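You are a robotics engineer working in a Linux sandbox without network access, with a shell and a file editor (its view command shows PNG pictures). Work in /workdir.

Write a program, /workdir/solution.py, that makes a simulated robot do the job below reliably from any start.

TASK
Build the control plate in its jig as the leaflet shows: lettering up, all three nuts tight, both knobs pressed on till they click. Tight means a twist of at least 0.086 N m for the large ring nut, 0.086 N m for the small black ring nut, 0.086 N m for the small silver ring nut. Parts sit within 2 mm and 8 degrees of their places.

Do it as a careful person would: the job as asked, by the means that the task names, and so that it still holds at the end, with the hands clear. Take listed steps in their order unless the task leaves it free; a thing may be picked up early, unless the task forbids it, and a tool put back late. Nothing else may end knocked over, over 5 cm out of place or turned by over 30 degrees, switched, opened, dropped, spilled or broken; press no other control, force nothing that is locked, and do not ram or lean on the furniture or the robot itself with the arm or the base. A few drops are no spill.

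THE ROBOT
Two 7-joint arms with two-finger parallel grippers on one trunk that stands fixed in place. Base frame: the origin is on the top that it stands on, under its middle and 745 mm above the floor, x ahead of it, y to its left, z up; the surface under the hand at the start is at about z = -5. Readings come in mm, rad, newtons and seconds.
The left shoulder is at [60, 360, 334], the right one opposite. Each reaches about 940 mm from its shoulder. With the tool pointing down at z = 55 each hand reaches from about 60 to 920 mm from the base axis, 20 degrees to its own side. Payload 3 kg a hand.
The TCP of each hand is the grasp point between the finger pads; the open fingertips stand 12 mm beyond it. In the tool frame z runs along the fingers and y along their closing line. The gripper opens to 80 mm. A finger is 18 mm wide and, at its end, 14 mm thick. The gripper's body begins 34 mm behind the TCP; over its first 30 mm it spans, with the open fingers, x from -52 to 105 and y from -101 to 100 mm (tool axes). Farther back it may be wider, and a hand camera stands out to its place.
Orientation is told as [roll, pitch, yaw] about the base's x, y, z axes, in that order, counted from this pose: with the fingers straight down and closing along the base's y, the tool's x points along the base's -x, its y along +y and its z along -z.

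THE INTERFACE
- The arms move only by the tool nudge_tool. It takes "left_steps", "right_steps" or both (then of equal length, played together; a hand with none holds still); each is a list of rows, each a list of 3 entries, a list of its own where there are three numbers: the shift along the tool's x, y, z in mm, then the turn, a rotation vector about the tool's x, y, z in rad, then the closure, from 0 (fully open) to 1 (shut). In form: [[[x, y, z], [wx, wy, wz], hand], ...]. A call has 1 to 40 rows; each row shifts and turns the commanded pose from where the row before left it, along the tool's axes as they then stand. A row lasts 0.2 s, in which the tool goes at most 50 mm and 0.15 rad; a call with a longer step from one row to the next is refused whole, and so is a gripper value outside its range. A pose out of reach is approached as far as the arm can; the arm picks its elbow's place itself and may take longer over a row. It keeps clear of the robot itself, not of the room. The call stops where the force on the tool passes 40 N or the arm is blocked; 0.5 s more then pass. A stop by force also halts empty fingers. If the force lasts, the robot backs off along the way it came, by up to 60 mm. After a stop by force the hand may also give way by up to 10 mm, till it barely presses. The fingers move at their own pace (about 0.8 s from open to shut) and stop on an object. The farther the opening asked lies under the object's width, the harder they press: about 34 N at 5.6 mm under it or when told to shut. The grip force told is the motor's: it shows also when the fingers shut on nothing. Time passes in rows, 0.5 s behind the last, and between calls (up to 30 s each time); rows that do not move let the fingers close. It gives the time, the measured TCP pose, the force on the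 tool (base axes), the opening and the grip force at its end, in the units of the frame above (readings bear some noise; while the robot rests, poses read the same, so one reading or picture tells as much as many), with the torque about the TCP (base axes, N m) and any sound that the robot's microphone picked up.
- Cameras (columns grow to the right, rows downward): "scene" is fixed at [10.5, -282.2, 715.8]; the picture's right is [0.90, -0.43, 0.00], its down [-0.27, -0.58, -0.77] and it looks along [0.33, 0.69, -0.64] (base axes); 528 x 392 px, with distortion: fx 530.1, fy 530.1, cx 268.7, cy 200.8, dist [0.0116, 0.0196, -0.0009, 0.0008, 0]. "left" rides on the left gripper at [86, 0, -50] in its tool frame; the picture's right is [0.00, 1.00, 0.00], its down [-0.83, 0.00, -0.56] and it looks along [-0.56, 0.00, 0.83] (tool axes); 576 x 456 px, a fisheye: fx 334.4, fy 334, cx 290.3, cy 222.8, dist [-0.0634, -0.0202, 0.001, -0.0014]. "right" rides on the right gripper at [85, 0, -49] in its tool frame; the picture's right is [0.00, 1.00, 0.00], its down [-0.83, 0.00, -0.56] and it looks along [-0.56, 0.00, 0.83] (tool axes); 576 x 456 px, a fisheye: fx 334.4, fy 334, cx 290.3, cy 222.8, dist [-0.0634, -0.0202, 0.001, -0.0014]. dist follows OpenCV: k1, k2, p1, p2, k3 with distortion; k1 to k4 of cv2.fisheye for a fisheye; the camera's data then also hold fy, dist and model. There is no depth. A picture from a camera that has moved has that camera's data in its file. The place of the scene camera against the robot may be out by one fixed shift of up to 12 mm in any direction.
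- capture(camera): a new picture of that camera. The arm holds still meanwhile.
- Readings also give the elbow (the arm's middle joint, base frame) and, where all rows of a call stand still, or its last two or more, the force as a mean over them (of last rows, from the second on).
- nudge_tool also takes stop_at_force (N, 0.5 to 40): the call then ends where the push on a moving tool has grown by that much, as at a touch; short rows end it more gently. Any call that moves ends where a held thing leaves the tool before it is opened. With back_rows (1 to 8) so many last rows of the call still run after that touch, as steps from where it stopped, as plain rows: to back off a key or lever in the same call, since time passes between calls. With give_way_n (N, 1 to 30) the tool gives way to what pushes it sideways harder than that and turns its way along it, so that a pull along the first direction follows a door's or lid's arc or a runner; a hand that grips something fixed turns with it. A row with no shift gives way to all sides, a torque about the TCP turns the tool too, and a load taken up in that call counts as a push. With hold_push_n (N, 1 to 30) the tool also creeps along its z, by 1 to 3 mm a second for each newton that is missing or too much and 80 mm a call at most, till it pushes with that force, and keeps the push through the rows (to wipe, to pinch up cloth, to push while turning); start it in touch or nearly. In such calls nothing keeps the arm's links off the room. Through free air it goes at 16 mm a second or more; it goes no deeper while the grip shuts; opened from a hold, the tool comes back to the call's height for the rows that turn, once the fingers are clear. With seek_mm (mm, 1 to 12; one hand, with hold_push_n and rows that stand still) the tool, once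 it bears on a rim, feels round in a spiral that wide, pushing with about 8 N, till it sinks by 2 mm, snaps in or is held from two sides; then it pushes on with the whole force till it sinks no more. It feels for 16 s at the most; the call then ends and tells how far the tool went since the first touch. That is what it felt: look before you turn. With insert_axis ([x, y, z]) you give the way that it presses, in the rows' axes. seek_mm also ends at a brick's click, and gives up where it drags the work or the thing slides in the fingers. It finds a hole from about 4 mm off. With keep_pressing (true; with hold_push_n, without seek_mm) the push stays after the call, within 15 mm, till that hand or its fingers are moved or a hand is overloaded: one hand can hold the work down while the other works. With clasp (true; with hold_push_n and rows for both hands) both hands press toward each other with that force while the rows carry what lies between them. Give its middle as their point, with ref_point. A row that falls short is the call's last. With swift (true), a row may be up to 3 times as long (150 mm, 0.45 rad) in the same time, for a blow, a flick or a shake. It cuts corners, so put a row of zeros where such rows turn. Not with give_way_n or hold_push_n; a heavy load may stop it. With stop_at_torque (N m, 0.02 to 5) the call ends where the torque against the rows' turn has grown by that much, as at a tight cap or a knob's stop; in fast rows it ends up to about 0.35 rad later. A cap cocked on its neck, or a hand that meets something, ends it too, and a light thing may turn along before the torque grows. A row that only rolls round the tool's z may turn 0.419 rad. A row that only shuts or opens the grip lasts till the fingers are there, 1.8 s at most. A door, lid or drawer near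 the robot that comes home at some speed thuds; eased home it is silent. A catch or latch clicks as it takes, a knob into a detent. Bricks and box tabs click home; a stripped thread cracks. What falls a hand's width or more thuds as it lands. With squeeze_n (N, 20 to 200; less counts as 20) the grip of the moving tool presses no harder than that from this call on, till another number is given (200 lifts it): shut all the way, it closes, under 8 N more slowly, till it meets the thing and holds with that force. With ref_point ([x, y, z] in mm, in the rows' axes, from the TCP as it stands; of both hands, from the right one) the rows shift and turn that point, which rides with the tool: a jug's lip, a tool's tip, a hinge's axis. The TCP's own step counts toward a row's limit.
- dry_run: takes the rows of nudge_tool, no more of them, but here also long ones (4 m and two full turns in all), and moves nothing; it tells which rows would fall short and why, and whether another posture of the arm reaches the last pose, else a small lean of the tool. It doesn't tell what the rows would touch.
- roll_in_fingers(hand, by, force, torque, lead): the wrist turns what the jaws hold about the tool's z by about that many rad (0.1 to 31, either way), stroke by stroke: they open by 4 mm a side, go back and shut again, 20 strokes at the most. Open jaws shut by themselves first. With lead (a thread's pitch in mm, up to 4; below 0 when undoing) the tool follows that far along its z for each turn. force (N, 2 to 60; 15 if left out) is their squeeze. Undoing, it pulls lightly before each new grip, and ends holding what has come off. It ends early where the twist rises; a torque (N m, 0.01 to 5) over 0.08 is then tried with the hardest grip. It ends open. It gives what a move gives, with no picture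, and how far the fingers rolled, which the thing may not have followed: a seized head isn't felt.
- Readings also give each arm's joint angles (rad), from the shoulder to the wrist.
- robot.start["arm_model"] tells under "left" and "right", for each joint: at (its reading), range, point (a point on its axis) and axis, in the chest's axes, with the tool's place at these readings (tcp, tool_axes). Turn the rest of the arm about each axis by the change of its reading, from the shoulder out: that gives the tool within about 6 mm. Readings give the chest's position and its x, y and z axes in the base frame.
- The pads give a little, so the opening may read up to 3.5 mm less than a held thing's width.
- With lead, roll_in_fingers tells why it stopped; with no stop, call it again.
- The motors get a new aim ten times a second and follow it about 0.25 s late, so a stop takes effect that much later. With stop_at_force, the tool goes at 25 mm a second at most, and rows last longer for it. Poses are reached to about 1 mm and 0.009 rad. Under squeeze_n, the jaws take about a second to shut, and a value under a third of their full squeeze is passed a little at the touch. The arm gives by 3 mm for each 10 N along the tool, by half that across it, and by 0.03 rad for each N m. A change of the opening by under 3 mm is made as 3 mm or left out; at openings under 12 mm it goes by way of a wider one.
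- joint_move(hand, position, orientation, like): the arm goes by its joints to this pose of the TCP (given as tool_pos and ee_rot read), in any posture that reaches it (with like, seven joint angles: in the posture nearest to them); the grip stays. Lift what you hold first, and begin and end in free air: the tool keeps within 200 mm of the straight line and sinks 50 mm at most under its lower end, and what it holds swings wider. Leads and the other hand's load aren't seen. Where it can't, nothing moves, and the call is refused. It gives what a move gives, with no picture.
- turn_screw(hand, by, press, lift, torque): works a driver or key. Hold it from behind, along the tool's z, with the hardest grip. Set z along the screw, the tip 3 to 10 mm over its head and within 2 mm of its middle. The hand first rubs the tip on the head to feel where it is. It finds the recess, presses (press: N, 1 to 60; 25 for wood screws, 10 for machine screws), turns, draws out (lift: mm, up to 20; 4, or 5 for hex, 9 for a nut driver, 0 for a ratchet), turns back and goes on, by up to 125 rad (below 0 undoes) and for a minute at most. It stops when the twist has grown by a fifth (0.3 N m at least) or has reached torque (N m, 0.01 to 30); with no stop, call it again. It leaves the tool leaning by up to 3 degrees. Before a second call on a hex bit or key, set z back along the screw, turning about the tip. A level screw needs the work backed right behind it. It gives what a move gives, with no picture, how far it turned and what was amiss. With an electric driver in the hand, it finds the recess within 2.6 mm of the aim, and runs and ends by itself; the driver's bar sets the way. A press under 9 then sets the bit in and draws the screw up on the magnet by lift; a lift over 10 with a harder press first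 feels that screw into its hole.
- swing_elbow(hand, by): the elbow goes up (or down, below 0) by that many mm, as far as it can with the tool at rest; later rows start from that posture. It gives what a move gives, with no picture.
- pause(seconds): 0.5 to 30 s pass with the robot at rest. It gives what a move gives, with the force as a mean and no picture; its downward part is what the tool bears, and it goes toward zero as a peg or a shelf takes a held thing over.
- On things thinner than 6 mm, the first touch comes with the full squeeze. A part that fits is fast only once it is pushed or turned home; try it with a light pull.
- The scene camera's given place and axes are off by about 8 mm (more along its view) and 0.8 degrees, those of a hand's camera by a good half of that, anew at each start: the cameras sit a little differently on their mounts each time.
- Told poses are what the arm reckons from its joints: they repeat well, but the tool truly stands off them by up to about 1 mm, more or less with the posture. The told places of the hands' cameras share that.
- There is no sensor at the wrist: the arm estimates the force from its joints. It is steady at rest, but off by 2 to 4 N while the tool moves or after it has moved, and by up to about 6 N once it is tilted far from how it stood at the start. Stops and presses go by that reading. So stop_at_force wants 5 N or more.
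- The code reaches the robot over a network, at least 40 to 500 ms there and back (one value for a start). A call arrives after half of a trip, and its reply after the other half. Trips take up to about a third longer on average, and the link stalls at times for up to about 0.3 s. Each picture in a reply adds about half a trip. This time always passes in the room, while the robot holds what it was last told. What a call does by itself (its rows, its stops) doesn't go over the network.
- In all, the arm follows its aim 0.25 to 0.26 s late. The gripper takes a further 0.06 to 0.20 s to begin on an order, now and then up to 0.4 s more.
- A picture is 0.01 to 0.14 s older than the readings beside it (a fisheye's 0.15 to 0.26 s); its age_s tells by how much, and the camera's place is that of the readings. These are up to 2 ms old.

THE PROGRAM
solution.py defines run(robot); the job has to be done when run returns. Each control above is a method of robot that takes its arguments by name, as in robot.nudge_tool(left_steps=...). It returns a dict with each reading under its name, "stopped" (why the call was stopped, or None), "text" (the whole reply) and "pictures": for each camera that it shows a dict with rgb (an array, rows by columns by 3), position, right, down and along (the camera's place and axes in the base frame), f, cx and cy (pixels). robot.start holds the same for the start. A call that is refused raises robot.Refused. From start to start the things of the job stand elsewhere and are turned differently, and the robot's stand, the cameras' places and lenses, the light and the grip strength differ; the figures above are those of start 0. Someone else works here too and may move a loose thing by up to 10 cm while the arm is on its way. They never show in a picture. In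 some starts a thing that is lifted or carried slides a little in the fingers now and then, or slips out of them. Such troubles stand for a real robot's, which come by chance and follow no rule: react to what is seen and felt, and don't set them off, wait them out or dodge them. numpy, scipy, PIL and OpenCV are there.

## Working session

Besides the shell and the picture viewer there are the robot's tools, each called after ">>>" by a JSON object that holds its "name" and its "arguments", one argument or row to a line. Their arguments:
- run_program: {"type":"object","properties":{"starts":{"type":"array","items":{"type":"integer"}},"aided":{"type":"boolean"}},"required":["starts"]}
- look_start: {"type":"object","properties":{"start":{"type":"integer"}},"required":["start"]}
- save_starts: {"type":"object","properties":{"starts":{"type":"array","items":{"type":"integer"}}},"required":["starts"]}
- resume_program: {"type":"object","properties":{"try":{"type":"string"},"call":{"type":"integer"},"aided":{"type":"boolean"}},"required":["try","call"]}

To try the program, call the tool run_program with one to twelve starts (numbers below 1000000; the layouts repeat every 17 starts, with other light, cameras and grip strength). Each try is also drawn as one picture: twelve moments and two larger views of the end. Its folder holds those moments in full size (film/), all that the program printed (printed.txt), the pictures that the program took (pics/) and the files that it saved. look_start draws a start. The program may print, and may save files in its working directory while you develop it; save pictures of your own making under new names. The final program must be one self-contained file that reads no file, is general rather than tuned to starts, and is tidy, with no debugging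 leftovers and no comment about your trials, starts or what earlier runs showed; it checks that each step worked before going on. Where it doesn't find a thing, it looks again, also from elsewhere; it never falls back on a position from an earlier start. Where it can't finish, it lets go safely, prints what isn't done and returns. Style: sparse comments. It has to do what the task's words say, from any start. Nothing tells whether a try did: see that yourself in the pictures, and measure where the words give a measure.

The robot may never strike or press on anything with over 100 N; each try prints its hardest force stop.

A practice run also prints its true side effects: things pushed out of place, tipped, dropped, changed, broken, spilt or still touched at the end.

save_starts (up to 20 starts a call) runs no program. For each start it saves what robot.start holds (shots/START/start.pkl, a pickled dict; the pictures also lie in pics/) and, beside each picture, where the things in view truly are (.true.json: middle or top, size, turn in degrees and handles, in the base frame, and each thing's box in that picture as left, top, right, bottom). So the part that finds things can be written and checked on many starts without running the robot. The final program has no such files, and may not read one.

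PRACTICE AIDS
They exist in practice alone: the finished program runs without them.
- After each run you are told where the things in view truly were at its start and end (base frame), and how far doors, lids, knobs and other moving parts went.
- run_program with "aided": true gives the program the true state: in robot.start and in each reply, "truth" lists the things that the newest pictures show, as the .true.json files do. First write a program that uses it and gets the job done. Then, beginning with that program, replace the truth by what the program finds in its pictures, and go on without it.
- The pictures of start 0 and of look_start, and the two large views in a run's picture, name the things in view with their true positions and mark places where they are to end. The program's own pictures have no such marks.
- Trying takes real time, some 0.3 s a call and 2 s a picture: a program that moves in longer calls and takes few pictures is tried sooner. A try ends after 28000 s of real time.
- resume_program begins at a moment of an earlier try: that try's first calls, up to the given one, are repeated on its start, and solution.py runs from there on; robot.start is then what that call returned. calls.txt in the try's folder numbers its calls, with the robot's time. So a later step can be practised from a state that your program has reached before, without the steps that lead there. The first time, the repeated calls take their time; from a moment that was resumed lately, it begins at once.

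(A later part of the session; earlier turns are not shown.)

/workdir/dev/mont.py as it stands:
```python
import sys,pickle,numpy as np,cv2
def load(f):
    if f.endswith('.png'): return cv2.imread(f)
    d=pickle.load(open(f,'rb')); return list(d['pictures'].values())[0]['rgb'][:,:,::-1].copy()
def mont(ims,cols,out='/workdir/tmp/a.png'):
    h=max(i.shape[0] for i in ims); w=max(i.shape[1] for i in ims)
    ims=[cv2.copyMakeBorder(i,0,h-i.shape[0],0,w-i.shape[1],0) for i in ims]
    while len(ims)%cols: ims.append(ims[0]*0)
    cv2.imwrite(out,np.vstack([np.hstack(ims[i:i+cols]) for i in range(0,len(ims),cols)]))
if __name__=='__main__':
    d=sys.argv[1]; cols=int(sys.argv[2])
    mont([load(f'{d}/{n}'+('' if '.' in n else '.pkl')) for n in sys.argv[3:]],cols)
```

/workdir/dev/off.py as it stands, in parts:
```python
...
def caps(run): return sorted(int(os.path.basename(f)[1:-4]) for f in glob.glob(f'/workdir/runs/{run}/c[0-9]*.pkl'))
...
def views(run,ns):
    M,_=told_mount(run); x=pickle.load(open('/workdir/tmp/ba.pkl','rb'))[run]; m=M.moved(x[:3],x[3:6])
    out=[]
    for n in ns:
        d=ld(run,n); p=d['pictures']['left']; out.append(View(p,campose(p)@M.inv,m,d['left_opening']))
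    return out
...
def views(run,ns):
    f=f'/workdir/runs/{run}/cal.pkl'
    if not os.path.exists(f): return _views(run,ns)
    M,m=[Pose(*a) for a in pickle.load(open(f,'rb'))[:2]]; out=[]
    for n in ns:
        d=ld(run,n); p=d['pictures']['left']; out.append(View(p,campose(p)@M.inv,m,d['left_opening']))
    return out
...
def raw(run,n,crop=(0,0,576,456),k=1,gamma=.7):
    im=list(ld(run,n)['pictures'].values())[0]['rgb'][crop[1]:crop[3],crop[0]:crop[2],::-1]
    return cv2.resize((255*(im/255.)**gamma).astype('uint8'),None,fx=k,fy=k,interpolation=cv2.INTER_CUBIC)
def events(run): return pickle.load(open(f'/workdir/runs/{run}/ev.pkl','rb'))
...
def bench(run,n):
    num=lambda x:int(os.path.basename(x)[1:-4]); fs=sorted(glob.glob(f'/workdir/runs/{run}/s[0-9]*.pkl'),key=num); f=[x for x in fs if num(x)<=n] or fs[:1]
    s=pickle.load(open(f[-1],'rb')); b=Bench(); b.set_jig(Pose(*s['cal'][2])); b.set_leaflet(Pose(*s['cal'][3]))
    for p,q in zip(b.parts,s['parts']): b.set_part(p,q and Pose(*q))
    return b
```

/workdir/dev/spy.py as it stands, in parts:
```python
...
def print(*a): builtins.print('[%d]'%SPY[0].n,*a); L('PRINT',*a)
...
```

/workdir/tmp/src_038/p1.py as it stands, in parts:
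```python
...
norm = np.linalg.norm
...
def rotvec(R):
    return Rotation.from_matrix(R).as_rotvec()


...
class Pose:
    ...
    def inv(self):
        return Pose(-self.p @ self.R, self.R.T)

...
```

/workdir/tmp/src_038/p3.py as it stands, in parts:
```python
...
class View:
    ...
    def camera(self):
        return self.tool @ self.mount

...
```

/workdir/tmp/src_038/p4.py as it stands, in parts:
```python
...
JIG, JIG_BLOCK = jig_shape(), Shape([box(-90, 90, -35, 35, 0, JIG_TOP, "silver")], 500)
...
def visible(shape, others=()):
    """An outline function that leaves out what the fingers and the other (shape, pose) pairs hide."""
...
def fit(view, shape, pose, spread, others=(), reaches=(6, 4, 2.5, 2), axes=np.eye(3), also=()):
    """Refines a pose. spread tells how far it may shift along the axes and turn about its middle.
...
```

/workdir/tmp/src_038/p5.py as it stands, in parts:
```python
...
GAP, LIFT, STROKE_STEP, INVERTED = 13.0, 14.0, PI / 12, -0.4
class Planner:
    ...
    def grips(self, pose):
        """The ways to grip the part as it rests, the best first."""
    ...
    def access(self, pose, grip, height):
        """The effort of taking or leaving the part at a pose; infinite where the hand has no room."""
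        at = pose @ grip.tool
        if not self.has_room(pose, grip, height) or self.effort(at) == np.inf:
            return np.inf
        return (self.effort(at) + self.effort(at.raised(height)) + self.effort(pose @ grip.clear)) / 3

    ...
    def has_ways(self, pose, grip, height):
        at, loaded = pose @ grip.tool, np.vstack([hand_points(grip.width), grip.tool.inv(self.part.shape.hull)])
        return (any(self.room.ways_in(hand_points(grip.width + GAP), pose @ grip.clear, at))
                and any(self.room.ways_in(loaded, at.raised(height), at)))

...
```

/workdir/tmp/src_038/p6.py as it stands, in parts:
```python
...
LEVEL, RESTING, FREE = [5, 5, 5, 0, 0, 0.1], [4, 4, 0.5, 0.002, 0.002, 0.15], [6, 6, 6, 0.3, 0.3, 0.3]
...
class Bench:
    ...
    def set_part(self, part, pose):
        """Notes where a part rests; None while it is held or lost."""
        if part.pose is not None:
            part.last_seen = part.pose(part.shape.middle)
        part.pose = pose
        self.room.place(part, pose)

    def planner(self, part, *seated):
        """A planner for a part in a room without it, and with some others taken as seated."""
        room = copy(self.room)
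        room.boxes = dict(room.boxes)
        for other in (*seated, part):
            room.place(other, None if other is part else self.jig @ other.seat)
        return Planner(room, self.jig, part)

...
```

```bash
cd /workdir && cat > tmp/q1.py <<'E'
exec(open('/workdir/dev/off.py').read())
def desc(P):
    R=P.R; lean=np.degrees(np.arctan2(R[2,0],-R[2,2])); yaw=np.degrees(np.arctan2(-R[0,1],R[1,1])); return '(%.0f %.0f %.0f y%.0f l%.0f)'%(*P.p,yaw,lean)
for run,n in (('038_start177',262),('038_start175',480)):
    b=bench(run,n); part=b.plate; print(run,b.jig.p,part.pose.p)
    for b.room.daring in (0,7):
        pl=b.planner(part); h=part.entry+7-part.seat.p[2]; out=[]
        for g in pl.grips(part.pose):
            a=pl.access(part.pose,g,LIFT)
            if a==np.inf: continue
            c=pl.access(b.jig@part.seat,g,h)
            if c<np.inf: out.append((g.cost+a+c,g.cost,a,c,g))
        print('daring',b.room.daring)
        for t,gc,a,c,g in sorted(out,key=first)[:14]:
            print('  %.1f = %.1f+%.1f+%.1f'%(t,gc,a,c),g.tool.p.round(),desc(b.jig@part.seat@g.tool),pl.has_ways(part.pose,g,LIFT),pl.has_ways(b.jig@part.seat,g,h))
E
python3 tmp/q1.py; python3 - <<'E'
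exec(open('/workdir/dev/off.py').read())
run='038_start177'
print([c for c in caps(run) if 285<c<420])
mont([raw(run,n) for n in (293,322,325,333)],2)
E
```

```text
038_start177 [252.896 386.199  12.62 ] [294.608 587.225  19.62 ]
daring 0
  13.6 = 3.4+2.8+7.4 [-54.   0.   7.] (251 440 54 y93 l-0) True True
  13.9 = 5.0+1.2+7.7 [-67.   0.   8.] (250 453 55 y93 l-10) True True
  18.9 = 8.6+2.8+7.5 [-54.   0.  10.] (251 440 57 y93 l-0) True True
daring 7
  13.6 = 3.4+2.8+7.4 [-54.   0.   7.] (251 440 54 y93 l-0) True True
  13.7 = 3.9+4.6+5.1 [-63.   0.   7.] (250 449 54 y93 l-0) True True
  13.9 = 5.0+1.2+7.7 [-67.   0.   8.] (250 453 55 y93 l-10) True True
  16.9 = 2.8+1.3+12.8 [-44.   0.   7.] (251 430 54 y93 l-0) True True
  17.7 = 4.4+0.9+12.4 [-58.   0.   8.] (250 444 55 y93 l-10) True True
  18.9 = 8.6+2.8+7.5 [-54.   0.  10.] (251 440 57 y93 l-0) True True
  19.0 = 9.1+4.6+5.2 [-63.   0.  10.] (250 449 57 y93 l-0) True True
  21.1 = 10.2+1.0+10.0 [-62.  -0.  10.] (250 448 57 y93 l-10) True True
  22.1 = 8.0+1.3+12.8 [-44.   0.  10.] (251 430 57 y93 l-0) True True
  24.0 = 3.8+0.9+19.4 [-48.   0.   8.] (251 434 55 y93 l-10) True True
  26.0 = 9.6+0.9+15.5 [-53.  -0.  10.] (251 439 57 y93 l-10) True True
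038_start175 [241.864 380.902  11.321] [268.112 584.525  18.321]
daring 0
  14.9 = 6.0+0.5+8.4 [60.  0.  8.] (249 321 54 y97 l-20) True True
  15.0 = 6.0+0.5+8.5 [60.  0.  8.] (249 321 54 y-83 l20) True True
  17.9 = 11.2+0.5+6.2 [65. -0.  9.] (250 316 55 y97 l-20) True True
  18.0 = 11.2+0.5+6.3 [65.  0.  9.] (250 316 55 y-83 l20) True True
daring 7
  14.9 = 6.0+0.5+8.4 [60.  0.  8.] (249 321 54 y97 l-20) True True
  15.0 = 6.0+0.5+8.5 [60.  0.  8.] (249 321 54 y-83 l20) True True
  17.9 = 11.2+0.5+6.2 [65. -0.  9.] (250 316 55 y97 l-20) True True
  18.0 = 11.2+0.5+6.3 [65.  0.  9.] (250 316 55 y-83 l20) True True
  20.9 = 5.5+0.5+14.9 [51.  0.  8.] (248 330 54 y97 l-20) True True
  21.0 = 5.5+0.5+15.0 [51.  0.  8.] (248 330 54 y-83 l20) True True
  21.3 = 6.2+0.3+14.8 [43.  0. 10.] (247 338 56 y-83 l30) True False
  22.3 = 10.7+0.5+11.2 [56. -0.  9.] (249 325 55 y97 l-20) True True
  22.4 = 10.7+0.5+11.3 [56.  0.  9.] (249 325 55 y-83 l20) True True
  24.2 = 5.0+0.9+18.3 [59.  0.  8.] (249 322 54 y97 l-10) True True
  24.5 = 5.0+1.0+18.5 [59.  0.  8.] (249 322 54 y-83 l10) True True
  24.6 = 10.2+0.9+13.5 [64. -0. 10.] (250 317 56 y97 l-10) True True
  24.8 = 10.2+1.0+13.6 [64.  0. 10.] (250 317 56 y-83 l10) True True
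[293, 308, 322, 325, 333, 362, 367, 371, 376, 392, 399, 407, 415]
```

View /workdir/tmp/a.png

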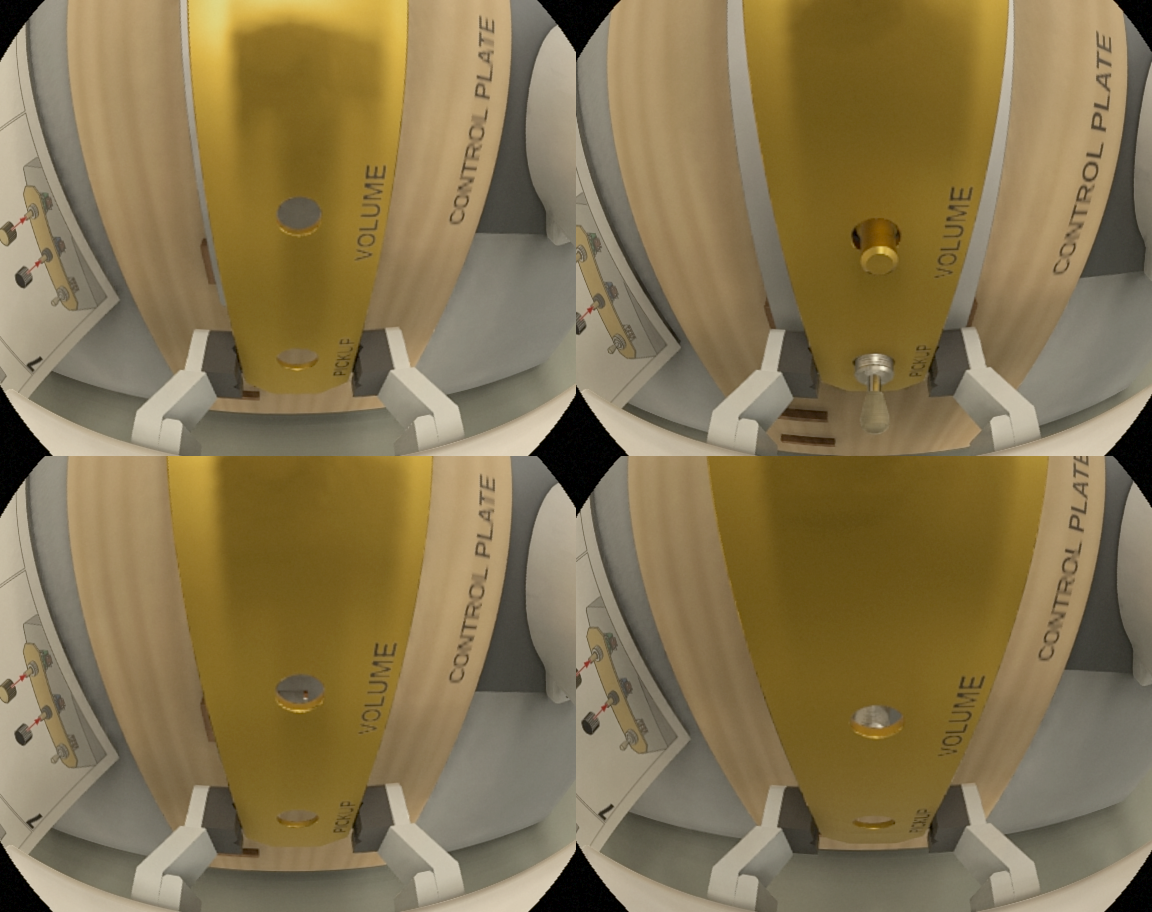

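```bash
cd /workdir && cat src/p2.py src/p4.py
```

```text
# ---------------------------------------------------------------- moving

NOTHING = np.zeros((0, 3))


def rows_between(start, goal, closure, step, turn=0.13):
    w = rotvec(start.R.T @ goal.R)
    n = int(np.clip(np.ceil(max(norm(goal.p - start.p) / step, norm(w) / turn)), 1, 40))
    return [[((goal.p - start.p) / n @ start.R @ rot(w * i / n)).tolist(), (w / n).tolist(), closure]
            for i in range(n)]


def told_pose(reply, hand):
    return Pose(reply[hand + "_tool_pos"], Rotation.from_euler("xyz", reply[hand + "_ee_rot"]).as_matrix() @ downward(0))


def trail(before, node):
    """The nodes on a shortest way, without the first."""
    return trail(before, before[node]) + [node] if before[node] >= 0 else []


class Arm:
    def __init__(self, robot, room):
        self.robot, self.room = robot, room
        self.closure = float(np.clip(1 - robot.start["left_opening"] / 80, 0, 1))
        self.load, self.taken_at = NOTHING, None
        self.sounds, self.bumps = "", np.zeros((0, 7))
        self.note(robot.start)

    def note(self, reply, goal=None):
        """Takes over the readings. Rows add to the commanded pose, so that is tracked as the aim."""
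        slipped = len(self.load) and abs(reply["left_opening"] - self.opening) > 1.8
        self.pose = told_pose(reply, "left")
        self.q = np.array(reply["left_joint angles"])
        self.opening = reply["left_opening"]
        self.sounds += str(reply.get("heard") or "")
        self.aim = self.pose
        if goal is not None and not reply["stopped"] and norm(goal.p - self.pose.p) < 2:
            self.aim = goal.toward(self.pose, 0.4)
        if slipped:
            raise Trouble("a part slipped in the fingers")
        return reply["stopped"] or ""

    @property
    def points(self):
        return np.vstack([hand_points(self.opening), self.load])

    def nudge(self, rows, goal=None, **options):
        return self.note(self.robot.nudge_tool(left_steps=rows, **options), goal)

    def still(self, count=1):
        return [[[0, 0, 0], [0, 0, 0], self.closure]] * count

    def jaws(self, opening, squeeze=200):
        self.closure = float(1 - opening / 80)
        self.nudge(self.still(2), self.aim, squeeze_n=squeeze)

    def joint_move(self, q, splits=3):
        before, goal = self.q, tool_at(q)
        try:
            reply = self.robot.joint_move(hand="left", position=goal.p.tolist(), like=q.tolist(),
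                                          orientation=Rotation.from_matrix(goal.R @ downward(0)).as_euler("xyz").tolist())
        except self.robot.Refused:
            # With a load the robot refuses ways that tilt the tool much, but takes them in halves.
            return splits > 0 and self.joint_move((self.q + q) / 2, splits - 1) and self.joint_move(q, splits - 1)
        stopped = self.note(reply, goal)
        if stopped and "robot's body" not in stopped:
            self.bumps = np.vstack([self.bumps, self.q + 0.25 * unit(q - before)])
            if splits:
                self.joint_move(before, 0)
            raise Trouble("the arm was stopped")
        return not stopped

    def margins(self, q):
        """For each posture, the room to spare at the robot itself, round the arm, round the hand, under it, and
        to where the arm was once stopped."""
        R, P = link_frames(q)
        points = self.points @ R[:, 7].transpose(0, 2, 1) + P[:, 7:]
        return np.stack([self_clearance(q), self.room.arm_clearance(q), self.room.distance(points, 30.0).min(1),
                         points[..., 2].min(1) - self.room.ceiling,
                         100 * norm(q[:, None] - self.bumps, axis=-1).min(1, initial=1)], 1)

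    def prospect(self, poses):
        """The cost of going from here through the poses, and the postures to swing the elbow through first."""
        q, cost = self.room.outlook(self.aim, *poses)
        now = np.minimum(self.room.strain(self.q[None], NUDGE_SPARE), 20) + self.room.onward(self.q[None], self.aim, *poses)
        q, cost = np.vstack([self.q, q]), np.r_[now, cost]
        swing, before = dijkstra(swings(q), indices=0, return_predecessors=True)
        return (swing + cost).min(), q[trail(before, (swing + cost).argmin())]

    def swivel(self, poses):
        """Swings the elbow, with the tool at rest, to suit the way ahead."""
        for q in self.prospect(poses)[1]:
            if not self.joint_move(q, 0):
                break

    def suits(self, goal):
        """Whether the postures that the arm takes by itself get it straight to a pose."""
        path, arrived = drift(self.q[None], self.aim, goal)
        spare = np.c_[self_gaps(np.vstack(path))[0] - NUDGE_SPARE, self.room.arm_clearance(np.vstack(path)) - 4]
        return (arrived[0] and (spare >= np.minimum(0, spare[0]) - 2).all() and "fall short" not in
                self.robot.dry_run(left_steps=rows_between(self.aim, goal, self.closure, 12))["text"])

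    def straight(self, poses, step, force):
        """Goes to the first pose, by halves where the elbow has to be swung on the way; tells whether it touched."""
        goal = poses[0]
        if not self.suits(goal):
            self.swivel(poses)
            if not self.suits(goal):
                if self.aim.apart(goal) < 7:
                    raise OutOfReach("a straight move is out of reach")
                return self.straight([self.aim.toward(goal, 0.5), *poses], step, force) or self.straight(poses, step, force)
        stopped = self.nudge(rows_between(self.aim, goal, self.closure, step), goal, stop_at_force=force)
        if "blocked" in stopped or (not stopped and self.pose.apart(goal) > 3.2):
            raise OutOfReach("a straight move fell short")
        return bool(stopped)

    def line(self, goal, tolerance=1.5):
        """Goes straight through free air."""
        if self.aim.apart(goal) > tolerance and self.straight([goal], 4, 12):
            raise Trouble("a straight move was stopped")

    def feel(self, goal, force=7):
        """Creeps toward a pose; tells whether something was touched."""
        return self.straight([goal], 1.2, force)

    def follow(self, way, later=()):
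        self.swivel([*way, *later])
        for i, pose in enumerate(way, 1):
            if self.aim.apart(pose) > 1.5:
                self.line(pose)
                self.swivel([*way[i:], *later])

    def route(self, goal, rng, direct):
        """Joint waypoints to a posture in short, clear legs, from two trees that grow toward each other."""
        need = np.minimum(self.margins(np.array([self.q, goal])).min(0) - [1, 2, 1, 1, 1], [6, 20, 18, 16, 50])

        def steps(a, b, size):
            return np.linspace(a, b, 2 + int(np.abs(a - b).max() / size))[1:]

        def clear(a, b):
            return all((self.margins(steps(a, b, size)) >= need).all() for size in (0.25, 0.04))

        def shortened(a, *way):
            n = next(n for n in reversed(range(len(way))) if not n or (direct and clear(a, way[n])))
            return [*steps(a, way[n], 1.2), *(shortened(*way[n:]) if way[n + 1:] else [])]

        trees = [[[self.q]], [[goal]]]
        for growth in range(25):
            tips = [np.array([branch[-1] for branch in tree]) for tree in trees]
            gaps = cdist(*tips) * rng.uniform(1, 1.3, [len(tree) for tree in trees])
            for i, k in zip(*np.unravel_index(np.argsort(gaps, None)[:20 * (direct or growth > 1)], gaps.shape)):
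                if clear(tips[0][i], tips[1][k]):
                    return shortened(*trees[0][i], *trees[1][k][::-1])
            for tree, own, other in zip(trees, tips, tips[::-1]):
                aims = np.clip(rng.choice(other, 80) + rng.normal(size=(80, 7)) * rng.uniform(0, 3, (80, 1)), *LIMITS)
                near = cdist(aims, own).argmin(1)
                shoots = np.linspace(own[near], own[near] + 0.3 * unit(aims - own[near]), 7)[1:].clip(*LIMITS)
                good = (self.margins(shoots.reshape(-1, 7)) >= need).reshape(6, 80, -1).all((0, 2))
                tree += [tree[i] + [tip] for i, tip in zip(near[good], shoots[-1, good])]
        return []

    def travel(self, *poses):
        """Goes round all obstacles to the first pose, in a posture that suits the later ones too."""
        rng, tried = np.random.default_rng(0), []
        options, cost = self.room.outlook(*poses)
        cost = cost / len(poses) + 0.07 * ((options - self.q) ** 2).sum(1)
        cost[self_clearance(options) < JOINT_SPARE] = np.inf
        for q in options[np.argsort(cost)[:np.isfinite(cost).sum()]]:
            if any(np.abs(q - other).max() < 0.3 for other in tried) or len(tried) > 4:
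                continue
            tried.append(q)
            for direct in (True, False):
                route = self.route(q, rng, direct)
                if not route:
                    break
                if all(self.joint_move(via) for via in route):
                    return True
        return False

    def leave(self):
        """Rises to the height of travel, as far as the arm can."""
        if (self.margins(self.q[None]) < [JOINT_SPARE, -np.inf, 13, 14, 0]).any():
            up = [self.aim.raised(max(0, self.room.ceiling + 24 - self.aim(self.points)[:, 2].min()))]
            ways = islice(self.room.ways_out(self.aim, self.points), 12)
            with suppress(OutOfReach):
                self.follow(next((way for way in ways if self.prospect(way)[0] < np.inf), up))

    def visit(self, pose, *later, opening=None):
        """Comes down to a pose from above the work, in a posture that suits the later poses too."""
        self.leave()
        opening = self.opening if opening is None else opening
        if opening < self.opening - 3:
            self.jaws(opening)
        for knee, gate in islice(self.room.ways_in(np.vstack([hand_points(opening), self.load]), pose, *later), 0, 9, 4):
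            if self.travel(gate, knee, pose, *later):
                if opening > self.opening + 3:
                    self.jaws(opening)
                return self.follow([knee, pose], later)
        raise OutOfReach("the arm finds no way to %s" % pose.p.round())

    def low_way(self, start, later, points):
        """The low way from a pose to the later ones that suits the arm best; empty if there is none."""
        def cost(poses):
            return self.prospect(poses)[0] if start is self.aim else self.room.outlook(*poses)[1].min(initial=np.inf)
        options = ((detour + cost(way + later) / 8, way) for detour, way in self.room.low_ways(start, later[0], points))
        return min(islice((o for o in options if o[0] < np.inf), 5), key=first, default=(0, []))[1]

    def bring(self, pose, *later):
        """Goes low and slowly; goes over the top where that cannot be done."""
        way = self.low_way(self.aim, [pose, *later], self.points)
        with suppress(OutOfReach):
            if way:
                return self.follow(way + [pose], later)
        return self.visit(pose, *later)


# ---------------------------------------------------------------- the parts

PITCH, JIG_TOP, POCKET_FLOOR, BOARD_DROP, POST = 52.0, 19.0, 10.0, 14.0, 7.0
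LEAFLET_LEAN = rot([-0.47, 0, 0])


def rounded(x, y, radius, steps):
    return [((x - radius) * np.sign(np.cos(a + PI / 4)) + radius * np.cos(a + b),
             (y - radius) * np.sign(np.sin(a + PI / 4)) + radius * np.sin(a + b))
            for a in np.arange(4) * PI / 2 for b in np.linspace(0, PI / 2, steps)]


def jig_shape():
    pocket = (JIG_TOP, JIG_TOP + 0.01, "hole")
    return Shape([Solid(rounded(89.73, 34.7, 5, 4), JIG_TOP - 0.01, JIG_TOP, "silver"),
                  box(-PITCH - 8.92, -PITCH + 8.92, -6.94, 6.94, *pocket),
                  *[box(x - 9.32, x + 9.32, -8.92, 8.92, *pocket) for x in (0, PITCH)],
                  *[box(x - 4.83, x + 4.83, -13, 0, *pocket) for x in (0, PITCH)]], 2.0)


def pot_shape(colour):
    return Shape([box(-6.9, 6.9, -7.1, 8, 0, 13, colour), box(-5.9, 5.9, -8.5, -7.1, .5, 12, "brown"),
                  box(-9, 9, -4.95, 4.95, 12.5, 13.8, "silver"), rod(8.5, 13, 20.85, colour),
                  rod(8.6, 20.85, 21.95, "silver"), rod(8.6, 21.95, 23.3, "brown"),
                  box(-7.9, 7.9, -12.9, 0, 21.95, 23.3, "brown"), rod(8.7, 23.3, 24.6, colour),
                  box(-8.8, 8.8, -2.5, 2.5, 19.4, 24.3, "silver"), rod(3.92, 24.6, 33.1, "brass"),
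                  rod(2.98, 33.1, 43.25, "brass"), rod(2.98, 43.25, 44.15, "brass", taper=0.7)])


def switch_shape():
    return Shape([box(-8.35, 8.35, -6.5, 6.5, 0, 5, "striped"), box(-7, 7, -6.2, 6.2, 5, 15, "striped"),
                  *[box(x - .6, x + .6, -5.1, 5.1, 5, 23.4, "mirror") for x in (-7.55, 7.55)],
                  box(-8, 8, -6.5, 6.5, 23.3, 24.7, "silver"), rod(5.65, 24.7, 33.2, "silver"),
                  rod(1.5, 33.2, 39.8, "mirror"), rod(2.45, 39.8, 48.2, "cream", taper=1.66),
                  rod(4.07, 48.2, 51.1, "cream", taper=0.85), rod(3.46, 51.1, 52.8, "cream", taper=0.4)])


def plate_shape():
    return Shape([Solid(rounded(78, 17.88, 9.2, 2), 0, 2, "brass"),
                  *[rod(r, 2, 2.01, "hole", x=x) for r, x in ((6.2, -PITCH), (4.33, 0), (4.33, PITCH))]], 2.0)


def nut_shape(radius, colour):
    sides, ends = ("mirror", "silver") if colour == "silver" else ("black", "graphite")
    return Shape([rod(radius, 0, 5.9, sides, ends=ends), rod(radius - 2.9, 5.9, 5.91, "bore")])


def knob_shape(colour):
    return Shape([rod(9.75, 0, 14.5, colour), rod(9.5, 14.5, 17.2, colour, taper=0.64),
                  rod(6.1, 17.2, 18, colour, taper=0.33)])


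def finger_shape(opening):
    spans = [(9.5, 0, 15, -6.5, 12.3), (11.5, 7, 31, -35, -6)]
    return Shape([box(-x, x, *sorted([s * (opening / 2 + a), s * (opening / 2 + b)]), z0, z1, "black")
                  for s in (-1, 1) for x, a, b, z0, z1 in spans] + [box(-22, 22, -110, 110, -60, -33, "black")], 500)


def pad_outline(opening):
    """The edges of the dark finger pads, as the hand camera sees them."""
    edges = [((7.2, 1, 10.96), (7.2, 8.5, 10.96), (0, 0, 1)), ((8.8, 9.27, 9), (8.8, 9.35, -4.5), (0, 1, 0)),
             ((6, 8, -5.7), (-7, 8, -5.7), (0, 1, 0)), ((-8.05, 1.5, -5.7), (-8.05, 7, -5.7), (-1, 0, 0))]
    rows = [(np.add(point, [0, opening / 2, 0]) * side, unit(np.subtract(b, a)) * side, out * side, [0.4] * 3)
            for side in np.array([[1, 1, 1], [1, -1, 1]]) for a, b, out in edges for point in np.linspace(a, b, 8)]
    return [np.array(column, float) for column in zip(*rows)]


JIG, JIG_BLOCK = jig_shape(), Shape([box(-90, 90, -35, 35, 0, JIG_TOP, "silver")], 500)
LEAFLET = Shape([box(-210, 210, 0, 0.01, 0, 120, "paper")], 6.0)


class Eye:
    """The left hand's camera."""

    def __init__(self, robot, arm):
        self.robot, self.arm, self.gain = robot, arm, np.ones(3, np.float32)
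        self.mount = self.told_mount = arm.pose.inv @ self.told_camera(robot.capture(camera="left")["pictures"]["left"])

    @staticmethod
    def told_camera(picture):
        return Pose(picture["position"], rot(rotvec(np.array([picture[k] for k in ("right", "down", "along")]).T)))

    def look(self):
        picture = self.robot.capture(camera="left")["pictures"]["left"]
        view = View(picture, self.told_camera(picture) @ self.told_mount.inv, self.mount, self.arm.opening)
        view.rgb *= self.gain
        return view

    def balance(self, view, jig):
        """Takes the jig's top for white."""
        white = np.median(view.sample(view.project(jig(grid([-78, -26, 26, 78], [-25, 25], [JIG_TOP])))[None])[0], 0)
        view.rgb *= white.mean() / white
        self.gain *= white.mean() / white

    def find_pads(self, views):
        """The camera's shift on its mount, roughly, from where the pads show."""
        span = np.arange(-10, 10.1, 0.5)
        shifts = grid(span, span, span[::3]) @ np.array([[.53, 0, .85], [0, 1, 0], [-.85, 0, .53]])
        score = 0
        for view in views:
            points, tangents, out, _ = pad_outline(view.opening)
            to, light = points - self.told_mount.p, np.log(view.rgb.mean(2) + 8)
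            across = unit(np.cross(to, tangents))
            across *= np.sign((across * out).sum(1))[:, None]
            a, b = (view.sample(view.pixels((to + e * across - shifts[:, None]) @ self.told_mount.R), light)
                    for e in (0.6, -0.6))
            score = score + np.tanh(2 * (a - b)).mean(1)
        self.mount = self.told_mount.moved(shifts[score.argmax()])
        for view in views:
            view.mount = self.mount

    def calibrate(self, views, jigs):
        """Fits the mount to the pads and to the jig, which is level."""
        def links(x):
            mount = self.mount.moved(x[:3], x[3:6])
            return ([(view, lambda v, _: pad_outline(v.opening), mount.inv) for view in views] +
                    [(view, visible(JIG), (view.tool.moved(0, [y[4], y[5], 0]) @ mount).inv @ jig.moved(y[:3], [0, 0, y[3]]))
                     for view, jig, y in zip(views, jigs, x[6:].reshape(-1, 6))])
        spread = np.r_[[5] * 3, [0.02] * 3, [10, 10, 10, 0.1, 0.002, 0.002] * len(jigs)]
        x, scores = solve(links, np.zeros(len(spread)), lambda x: 0.4 * x / spread, (5, 3, 2, 2))
        self.mount = self.mount.moved(x[:3], x[3:6])
        for view in views:
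            view.mount = self.mount
        return scores


def visible(shape, others=()):
    """An outline function that leaves out what the fingers and the other (shape, pose) pairs hide."""
    def outline(view, seen):
        edge = shape.outline(seen.inv.p)
        to = seen(edge[0])
        keep = view.inside(view.pixels(to))
        for other, pose in [(finger_shape(view.opening), view.tool), *others]:
            back = pose.inv @ view.camera
            for side in (-0.8, 0.8):
                rays = unit(to + side * edge[2] @ seen.R.T) @ back.R.T
                keep &= other.cast(back.p, rays)[0] > norm(to, axis=1) + 0.5
        return [column[keep] for column in edge]
    return outline


def fit(view, shape, pose, spread, others=(), reaches=(6, 4, 2.5, 2), axes=np.eye(3), also=()):
    """Refines a pose. spread tells how far it may shift along the axes and turn about its middle.

    Each further view in also may be off by a small shift of its own.
    """
    def placed(x):
        turned = pose.moved(axes @ x[:3], axes @ x[3:6])
        return turned.moved((pose.R - turned.R) @ shape.middle)

    def links(x):
        return [(v, visible(shape, others), v.camera.inv @ placed(x).moved(shift))
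                for v, shift in zip((view, *also), (0, *x[6:].reshape(-1, 3)))]

    spread = np.maximum([*spread, *[0.15] * 3 * len(also)], 1e-6)
    x, scores = solve(links, np.zeros(len(spread)), lambda x: x / spread, reaches)
    return placed(x), np.mean(scores)


def scan(view, shape, poses, shifts, blur):
    """Slides each pose to where its outline lies best on edges. Returns (score, pose) pairs, the best first."""
    slopes, found = view.slopes(blur), []
    for pose in poses:
        edge = shape.outline(pose.inv(view.camera.p), 1 + len(shape.points) // 600)
        points, tangents, across, contrast = (column[::1 + len(column) // 120] for column in edge)
        places = pose(points) + shifts[:, None]
        uv = view.project(places)
        along = unit(view.project(places + 0.1 * tangents @ pose.R.T) - uv).astype(np.float32)
        du, dv = (view.sample(uv, slope) for slope in slopes)
        step = dv * along[..., :1] - du * along[..., 1:]
        sharp = norm(step, axis=2) - norm(du * along[..., :1] + dv * along[..., 1:], axis=2)
        scores = (np.tanh(sharp.clip(0)) * agrees(step, contrast) * view.inside(uv)).mean(1)
        found.append((scores.max(), pose.moved(shifts[scores.argmax()])))
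    return sorted(found, key=first, reverse=True)


def face_colours(view, shape, pose, colour):
    """The picture's colours where faces of one colour should show, and those faces' share of the whole shape."""
    eye = pose.inv(view.camera.p)
    points = grid(*np.linspace(shape.low, shape.high, 9).T)
    colours = shape.cast(eye, unit(points - eye))[2]
    chosen = colours == list(CONTRAST).index(colour)
    return view.sample(view.project(pose(points))[None])[0][chosen], chosen.sum() / (colours >= 0).sum()


def shows_colour(view, shape, pose, colour):
    """Whether the faces that should have a colour do."""
    rgb = face_colours(view, shape, pose, colour)[0]
    if len(rgb) < 10:
        return True
    rgb = np.median(rgb, 0)
    if colour in ("blue", "green"):
        return tint(rgb, colour) > -0.02
    light = rgb[1] / np.percentile(view.rgb, 65)
    return light < 0.45 if colour == "black" else light > 0.33


def best_fit(view, shape, fits):
    """The best of some (pose, score) pairs. Brown faces tell which way a nearly round part is turned."""
    def merit(pose, score):
        rgb, share = face_colours(view, shape, pose, "brown")
        return score - share * (tint(rgb, "brown") < 0).sum() / max(len(rgb), 1)
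    return max(fits, key=lambda pair: merit(*pair))
```

```bash
cd /workdir && cat src/p3.py; cat r.sh; cat dev/res*.py 2>/dev/null | head -40
```

```text
# ---------------------------------------------------------------- shapes

# For each colour, a direction in RGB in which it stands out from its surroundings.
CONTRAST = {"blue": (-.7, -.3, 1), "green": (-1, 1.1, -.2), "brass": (.4, .4, -1.3), "brown": (.8, -1.3, .2),
            "black": (-.4, -.4, -.4), "hole": (-.4, -.4, -.4), "silver": (-.4, 0, .8), "cream": (-.8, 1, 0),
            "graphite": (-.6, 0, .6), "paper": (.6, .4, -.2), "striped": (.8, -1.3, .2), "mirror": (0, 0, 0),
            "bore": (0, 0, 0), None: (0, 0, 0)}


def agrees(step, contrast):
    return (step * contrast).sum(-1) >= -0.1 * norm(step, axis=-1) * norm(contrast, axis=-1)


def tint(rgb, colour):
    """How far white-balanced colours lean toward one colour; None if that one has no telling hue."""
    r, g, b = np.moveaxis(rgb / (rgb.mean(-1, keepdims=True) + 20), -1, 0)
    return {"blue": b - np.maximum(r, g) - 0.08, "green": g - np.maximum(r, b) - 0.08,
            "brass": np.minimum(r, g) - b - 0.27, "brown": 0.8 * r - 1.3 * g + 0.2 * b + 0.11}.get(colour)


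class Solid:
    """A convex outline drawn up along z, tapering if asked."""

    def __init__(self, outline, z0, z1, colour, ends=None, taper=1.0):
        outline = np.array(outline, float)
        n = len(outline)
        low, high = np.c_[outline, np.full(n, z0)], np.c_[outline * taper, np.full(n, z1)]
        self.corners = np.vstack([low, high])
        self.normals = np.vstack([unit(np.cross(np.roll(low, -1, 0) - low, high - low)), [0, 0, -1], [0, 0, 1]])
        self.offsets = np.r_[(self.normals[:n] * low).sum(1), -z0, z1]
        self.colours = [list(CONTRAST).index(c) for c in [colour] * n + [ends or colour] * 2]
        self.edges = [(high[i], high[(i + 1) % n]) for i in range(n)]
        if z1 - z0 > 0.1:
            self.edges += [(low[i], low[(i + 1) % n]) for i in range(n)] + list(zip(low, high))


def box(x0, x1, y0, y1, *rest, **more):
    return Solid([(x0, y0), (x1, y0), (x1, y1), (x0, y1)], *rest, **more)


def rod(radius, *rest, x=0.0, **more):
    a = np.arange(24) * PI / 12
    return Solid(np.c_[x + radius * np.cos(a), radius * np.sin(a)], *rest, **more)


class Shape:
    def __init__(self, solids, spacing=1.0):
        self.solids = solids
        self.corners = np.vstack([s.corners for s in solids])
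        self.low, self.high = self.corners.min(0), self.corners.max(0)
        self.middle = np.array([0, 0, (self.low[2] + self.high[2]) / 2])
        self.radius = norm(self.corners - self.middle, axis=1).max()
        samples = [(a + (b - a) * (k + .5) / n, unit(b - a), i) for i, s in enumerate(solids) for a, b in s.edges
                   for n in [max(1, round(norm(b - a) / spacing))] for k in range(n)]
        self.points, self.tangents, self.owner = map(np.array, zip(*samples))
        self.hull = self.points[np.unique((self.points / 7).round(), axis=0, return_index=True)[1]]

    def cast(self, eye, rays):
        """Depth, solid and colour that each ray meets first."""
        depth, solid = np.full(len(rays), np.inf), np.full(len(rays), -1)
        colour = solid.copy()
        for i, s in enumerate(self.solids):
            slope = rays @ s.normals.T
            t = (s.offsets - s.normals @ eye) / np.where(slope == 0, 1e-12, slope)
            entries = np.where(slope < 0, t, -np.inf)
            enter = entries.max(1)
            hit = (enter < np.where(slope < 0, np.inf, t).min(1)) & (enter < depth) & (enter > 0)
            depth[hit], solid[hit], colour[hit] = enter[hit], i, np.take(s.colours, entries[hit].argmax(1))
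        return depth, solid, colour

    def outline(self, eye, stride=1):
        """Visible points where two colours meet, with tangents, sideways directions and the contrast across."""
        points, tangents, owner = self.points[::stride], self.tangents[::stride], self.owner[::stride]
        to = points - eye
        across = unit(np.cross(to, tangents))
        (d0, s0, c0), (d1, s1, c1) = (self.cast(eye, unit(to + e * across)) for e in (-0.02, 0.02))
        keep = (c0 != c1) & ((s0 == owner) | (s1 == owner)) & (np.minimum(d0, d1) > norm(to, axis=1) - 2)
        contrast = np.array(list(CONTRAST.values()))
        return points[keep], tangents[keep], across[keep], (contrast[c1] - contrast[c0])[keep]


# ---------------------------------------------------------------- seeing

class View:
    """A fisheye picture from the hand camera; mount is the camera's true pose on the tool."""

    def __init__(self, picture, tool, mount, opening):
        self.rgb = np.asarray(picture["rgb"], np.float32)
        self.focal = np.array([picture["f"], picture["fy"]])
        self.centre = np.array([picture["cx"], picture["cy"]])
        self.bend = np.r_[np.array(picture["dist"])[3::-1], 1]
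        self.tool, self.mount, self.opening = tool, mount, opening

    @property
    def camera(self):
        return self.tool @ self.mount

    def pixels(self, v):
        r = np.hypot(v[..., 0], v[..., 1]) + 1e-9
        angle = np.minimum(np.arctan2(r, v[..., 2]), 1.3)
        return v[..., :2] * (angle * np.polyval(self.bend, angle ** 2) / r)[..., None] * self.focal + self.centre

    def project(self, points):
        return self.pixels(self.camera.inv(points))

    def sample(self, uv, image=None):
        uv = uv.astype(np.float32)
        return cv2.remap(self.rgb if image is None else image, uv[..., 0], uv[..., 1], cv2.INTER_LINEAR,
                         borderMode=cv2.BORDER_REPLICATE)

    def inside(self, uv, border=4):
        size = np.array(self.rgb.shape[1::-1])
        return ((uv > border) & (uv < size - border)).all(-1) & (norm((uv - self.centre) / self.focal, axis=-1) < 0.92)

    def slopes(self, blur):
        """Colour gradients along columns and rows, relative to the brightness."""
        smooth = cv2.GaussianBlur(self.rgb, (0, 0), blur)
        scale = np.float32(np.hypot(blur, 1)) / (1.5 + 0.1 * smooth.mean(2, keepdims=True))
        return [np.gradient(smooth, axis=axis) * scale for axis in (1, 0)]

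    def salience(self, colour, radius):
        """How much each pixel hints at a thing of that colour and radius in pixels."""
        heat = tint(self.rgb, colour)
        if heat is None:
            around = cv2.medianBlur(self.rgb.clip(0, 255).astype(np.uint8), 2 * int(min(2 * radius, 100)) + 1)
            change = (self.rgb - around) / (around.mean(2, keepdims=True) + 30)
            heat = change @ CONTRAST[colour] if colour == "black" else norm(change, axis=2)
        return heat.clip(0).astype(np.float32)

    def match(self, seen, outline, reach):
        """Looks across each outline point for the edge. seen maps the outline into the camera's frame."""
        points, tangents, across, contrast = outline
        uv = self.pixels(seen(points))
        along = unit(self.pixels(seen(points + 0.1 * tangents)) - uv)
        normal = along[:, ::-1] * [1, -1]
        normal *= np.sign(((self.pixels(seen(points + 0.1 * across)) - uv) * normal).sum(1))[:, None]
        steps = np.arange(-reach - 2, reach + 2.01, 0.5)
        line = uv[:, None] + steps[:, None] * normal[:, None]
        profile = sum(self.sample(line + k * along[:, None]) for k in (-1.5, -.5, .5, 1.5)) / 4
        slope = ndimage.gaussian_filter1d(profile, 1.6, axis=1, order=1, mode="nearest") * 2
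        strength = norm(slope, axis=2)
        rating = strength * np.where(agrees(slope, contrast[:, None]), 1, 0.3) * np.exp(-(steps / reach) ** 2)
        peaks = (strength >= np.roll(strength, 1, 1)) & (strength > np.roll(strength, -1, 1)) & (abs(steps) <= reach)
        k, rows = np.clip((rating * peaks).argmax(1), 1, len(steps) - 2), np.arange(len(uv))
        a, b, c = (strength[rows, k + i] for i in (-1, 0, 1))
        offset = steps[k] + 0.25 * np.clip((c - a) / np.maximum(2 * b - a - c, 1e-6), -1, 1)
        clarity = np.clip(b / (1.5 + 0.1 * profile[rows, k].mean(1)), 0, 1) * peaks[rows, k] * self.inside(uv)
        return uv + offset[:, None] * normal, normal, clarity, offset


def solve(links, x, priors, reaches=(6, 4, 2.5, 2)):
    """Fits parameters so that outlines fall on edges. links(x) lists (view, outline function, pose in the camera).

    Returns them with the share of each outline that lies on clear edges.
    """
    for reach in reaches:
        found = []
        for view, outline, seen in links(x):
            edge = outline(view, seen)
            found.append((edge[0], *view.match(seen, edge, reach)) if len(edge[0]) else None)

        def misses(x):
            return [((view.pixels(seen(f[0])) - f[1]) * f[2]).sum(1) if f else np.zeros(0)
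                    for (view, _, seen), f in zip(links(x), found)]

        def residuals(x):
            return np.concatenate(misses(x) + [priors(x)])

        clarity = np.concatenate([f[3] if f else [] for f in found])
        for width in (reach, reach / 2, reach / 4):
            r = residuals(x)
            weight = np.r_[clarity / np.sqrt(1 + (r[:len(clarity)] / width) ** 2), np.ones(len(r) - len(clarity))]
            J = np.array([residuals(x + d) - r for d in 1e-5 * np.eye(len(x))]).T * 1e5
            x = x - np.linalg.lstsq(J * weight[:, None], r * weight, rcond=None)[0]
    return x, [float(np.mean(f[3] * np.exp(-(m / 1.2) ** 2))) if f else 0.0 for m, f in zip(misses(x), found)]
# r.sh RUN N BUILT [PROUD] [extra.py]: builds a resuming solution.py with the state inlined
cd /workdir; python3 - "$@" <<'P'
import sys,pickle,numpy as np
run,n,built=sys.argv[1],int(sys.argv[2]),int(sys.argv[3]); proud=sys.argv[4] if len(sys.argv)>4 else 'None'
blob=open('/workdir/runs/%s/s%03d.pkl'%(run,n),'rb').read()
s=open('dev/resume.py').read().replace("pickle.load(open('/workdir/runs/%s/s%03d.pkl'%(run,n),'rb'))","pickle.loads(%r)"%blob)
open('tmp/res.py','w').write(s+"resume(0,0,%d,%s)\n"%(built,proud)+(open(sys.argv[5]).read() if len(sys.argv)>5 else ''))
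P
sh d.sh tmp/res.py

def resume(run,n,built,proud=None):
    s=pickle.load(open('/workdir/runs/%s/s%03d.pkl'%(run,n),'rb'))
    def survey(job):
        job.eye.told_mount,job.eye.mount,jig,foot=[Pose(*a) for a in s['cal']]
        job.eye.gain=s.get('gain',job.eye.gain); job.set_jig(jig); job.set_leaflet(foot)
        for i,(p,q) in enumerate(zip(job.parts,s['parts'])): job.set_part(p,q and Pose(*q)); p.proud=0 if i<built else proud if i==built else None
        for p in job.parts[:built]: job.room.place(p,jig@p.seat)
    Job.survey=survey; b=Job.persist
    Job.persist=lambda job,step,part: None if job.parts.index(part)<built else b(job,step,part)
```

```bash
cd /workdir && ls runs/038_start177/s*.pkl | head -14; cat > tmp/q2.py <<'E'
exec(open('/workdir/dev/off.py').read())
run='038_start177'
b=bench(run,262); part=b.plate; b.set_part(part,None)
s=pickle.load(open(sorted(glob.glob(f'runs/{run}/s2*.pkl'))[-1],'rb'))
v=views(run,[322])[0]; v.rgb*=s['gain']
def pd(A,B): d=A.inv@B; return np.r_[d.p,np.degrees(rotvec(d.R))].round(2).tolist()
others=b.others()+[(part.shape,b.jig@part.seat)]
e=visible(JIG,others)(v,v.camera.inv@b.jig); print(len(e[0]),(abs(e[1][:,1])>.5).sum())
j,sc=fit(v,JIG,b.jig,LEVEL,others,(8,5,3,2)); print(pd(b.jig,j),sc)
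j,sc=fit(v,JIG,b.jig,[.01,5,.5,0,0,.1],others,(8,5,3,2)); print(pd(b.jig,j),sc)
# statistics of visible crosswise edge points in all final put / seat views
for run in sorted(glob.glob('runs/038_*')):
    run=run[5:]; out=[]
    for ev in events(run):
        v=views(run,[ev[1]])[0]; b=bench(run,ev[1]); p=next(q for q in b.parts if q.name==ev[2])
        P=v.tool@Pose(*ev[4]).inv if ev[0]=='hand' else Pose(*ev[3])
        if norm((b.jig(p.seat.p)-P.p)[:2])>8 or ev[1]>400 and '177' in run: continue
        e=visible(JIG,b.others(p)+[(p.shape,P)])(v,v.camera.inv@b.jig)
        out.append('%s%s:%d/%d'%(ev[0][0],p.name[:2]+p.kind[0],(abs(e[1][:,1])>.5).sum(),len(e[0])))
    print(run,' '.join(dict.fromkeys(out)))
E
python3 tmp/q2.py
```

```text
runs/038_start177/s031.pkl
runs/038_start177/s071.pkl
runs/038_start177/s1067.pkl
runs/038_start177/s1154.pkl
runs/038_start177/s120.pkl
runs/038_start177/s1239.pkl
runs/038_start177/s1326.pkl
runs/038_start177/s1413.pkl
runs/038_start177/s158.pkl
runs/038_start177/s197.pkl
runs/038_start177/s258.pkl
runs/038_start177/s371.pkl
runs/038_start177/s456.pkl
runs/038_start177/s538.pkl
104 1
[-7.93, 2.45, -0.04, 0.0, 0.0, -0.31] 0.9267510657307784
[-35.1, 1.54, 2.28, 0.0, 0.0, -0.28] 0.45053311004542196
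038_start171 htos:74/256 stos:79/264 hblp:102/293 sblp:98/291 hgrp:98/248 sgrp:94/280 hplp:47/139 hplp:46/140 splp:46/203 hlan:45/163 slan:40/146 slan:45/170 slan:45/171 slan:45/174 slan:45/173 hbln:47/140 sbln:46/141 sbln:47/140 sbln:47/139 sbln:47/148 hsin:52/157 ssin:34/185 ssin:53/161 hblk:53/161 sblk:49/158 sblk:53/204 hcrk:36/157 scrk:34/178 scrk:45/180
038_start173 htos:31/187 stos:56/218 hblp:68/243 hblp:66/242 sblp:78/243 hgrp:44/191 hgrp:46/196 hgrp:45/195 sgrp:50/207 hplp:34/113 splp:46/200 hlan:51/157 slan:16/165 slan:22/172 slan:20/170 hbln:42/142 sbln:42/216 sbln:44/218 sbln:46/219 hsin:36/170 ssin:61/176 ssin:58/164 hblk:34/170 sblk:39/202 sblk:42/203 hcrk:34/151 scrk:37/197 scrk:44/178
038_start174 htos:31/183 stos:50/206 hblp:37/195 sblp:89/248 hgrp:78/215 sgrp:83/267 hplp:34/65 hplp:21/52 splp:30/189 hlan:55/167 slan:12/148 slan:12/147 slan:12/146 hbln:46/153 sbln:28/185 sbln:42/214 sbln:43/216 sbln:42/215 hsin:47/154 ssin:34/189 ssin:56/165 ssin:46/154 ssin:48/156 hblk:23/156 hblk:25/159 sblk:43/184 sblk:35/202 hcrk:34/156 scrk:41/189 scrk:43/179
038_start175 htos:86/284 stos:117/325 hblp:113/270 sblp:106/285 hgrp:80/207 sgrp:92/247 hplp:8/153 splp:32/185 hlan:46/150 slan:40/130 slan:45/146 slan:45/147 slan:43/144 slan:40/141 hbln:50/144 sbln:46/213 sbln:49/145 sbln:50/146 hsin:53/147 ssin:34/195 ssin:59/156 ssin:59/155 ssin:60/156 hblk:52/145 sblk:51/144 sblk:54/207 hcrk:59/158 hcrk:65/163 scrk:66/164 scrk:49/144
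038_start176 htos:30/185 stos:55/206 hblp:114/272 sblp:106/299 hgrp:43/193 sgrp:56/216 hplp:34/116 splp:45/206 hlan:42/149 slan:12/142 slan:12/141 slan:12/140 hbln:46/153 sbln:29/180 sbln:27/179 sbln:29/182 sbln:28/178 sbln:28/167 hsin:56/165 ssin:34/199 ssin:35/206 ssin:35/207 ssin:34/203 hblk:55/156 sblk:55/157 sblk:52/215 hcrk:36/156 scrk:37/175 scrk:43/181
038_start177 htos:45/219 stos:69/246 hblp:87/243 sblp:98/279 hgrp:85/215 sgrp:89/248 hplp:0/0 hplp:0/19 hplp:0/66
038_start178 htos:40/206 stos:70/236 hblp:102/269 hblp:101/267 sblp:102/286 hgrp:91/241 sgrp:89/275 hplp:47/134 splp:46/204 hlan:46/166 slan:43/143 slan:47/146 slan:47/147 hbln:52/155 sbln:46/172 sbln:53/156 sbln:53/155 hsin:57/164 ssin:36/198 ssin:58/167 ssin:58/168 ssin:59/166 hblk:55/156 hblk:62/170 sblk:61/170 sblk:51/144 hcrk:54/155 scrk:55/157 scrk:55/159
038_start179 htos:31/196 stos:64/225 hblp:120/280 sblp:110/281 hgrp:106/264 sgrp:99/285 hplp:34/116 splp:45/201 hlan:52/164 slan:23/176 slan:59/170 hbln:47/154 sbln:38/181 sbln:38/192 sbln:38/190 sbln:38/188 sbln:38/182 hsin:57/171 ssin:46/126 ssin:44/126 ssin:43/124 ssin:43/123 ssin:40/118 hblk:34/164 sblk:41/181 sblk:36/203 hcrk:46/143 scrk:46/144 scrk:49/197
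038_start182 htos:30/184 stos:54/207 hblp:112/265 sblp:106/290 hgrp:76/202 sgrp:82/254 hplp:34/64 splp:29/203 hlan:28/120 slan:11/143 slan:11/142 slan:11/144 hbln:42/134 sbln:41/138 sbln:43/140 sbln:44/141 sbln:45/142 hsin:40/131 ssin:46/151 hblk:27/180 sblk:36/204 sblk:44/203 hcrk:47/174 scrk:42/182 scrk:50/195
038_start183 htos:30/183 stos:50/198 hblp:113/277 sblp:105/306 hgrp:80/228 sgrp:89/280 hplp:17/46 splp:20/194 hlan:51/160 slan:13/156 slan:13/155 slan:12/154 hbln:29/176 sbln:46/150 hsin:55/161 ssin:35/119 ssin:44/145 ssin:43/143 ssin:41/141 hblk:41/187 sblk:40/200 sblk:39/198 hcrk:60/166 scrk:59/166 scrk:57/209
038_start184 htos:58/222 stos:61/234 hblp:111/278 sblp:101/302 hgrp:92/241 sgrp:87/277 hplp:34/75 splp:46/220 hlan:51/166 slan:32/114 slan:52/166 slan:51/166 slan:52/175 hbln:47/161 sbln:46/220 sbln:49/163 sbln:48/162 hsin:63/180 ssin:37/175 ssin:58/179 ssin:59/179 hblk:50/165 sblk:50/166 sblk:55/163 hcrk:12/160 hcrk:12/157 scrk:12/158 scrk:15/163
038_start185 htos:31/188 stos:60/217 hblp:71/241 sblp:82/272 hgrp:28/191 sgrp:46/205 hplp:34/117 splp:45/202 hlan:54/156 slan:12/147 slan:13/148 hbln:47/140 sbln:37/200 sbln:38/204 sbln:38/205 sbln:38/200 hsin:38/165 ssin:58/172 ssin:56/170 ssin:55/166 ssin:57/171 hblk:44/192 sblk:42/206 sblk:44/205 hcrk:10/152 hcrk:8/151 scrk:13/155 scrk:15/158
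```

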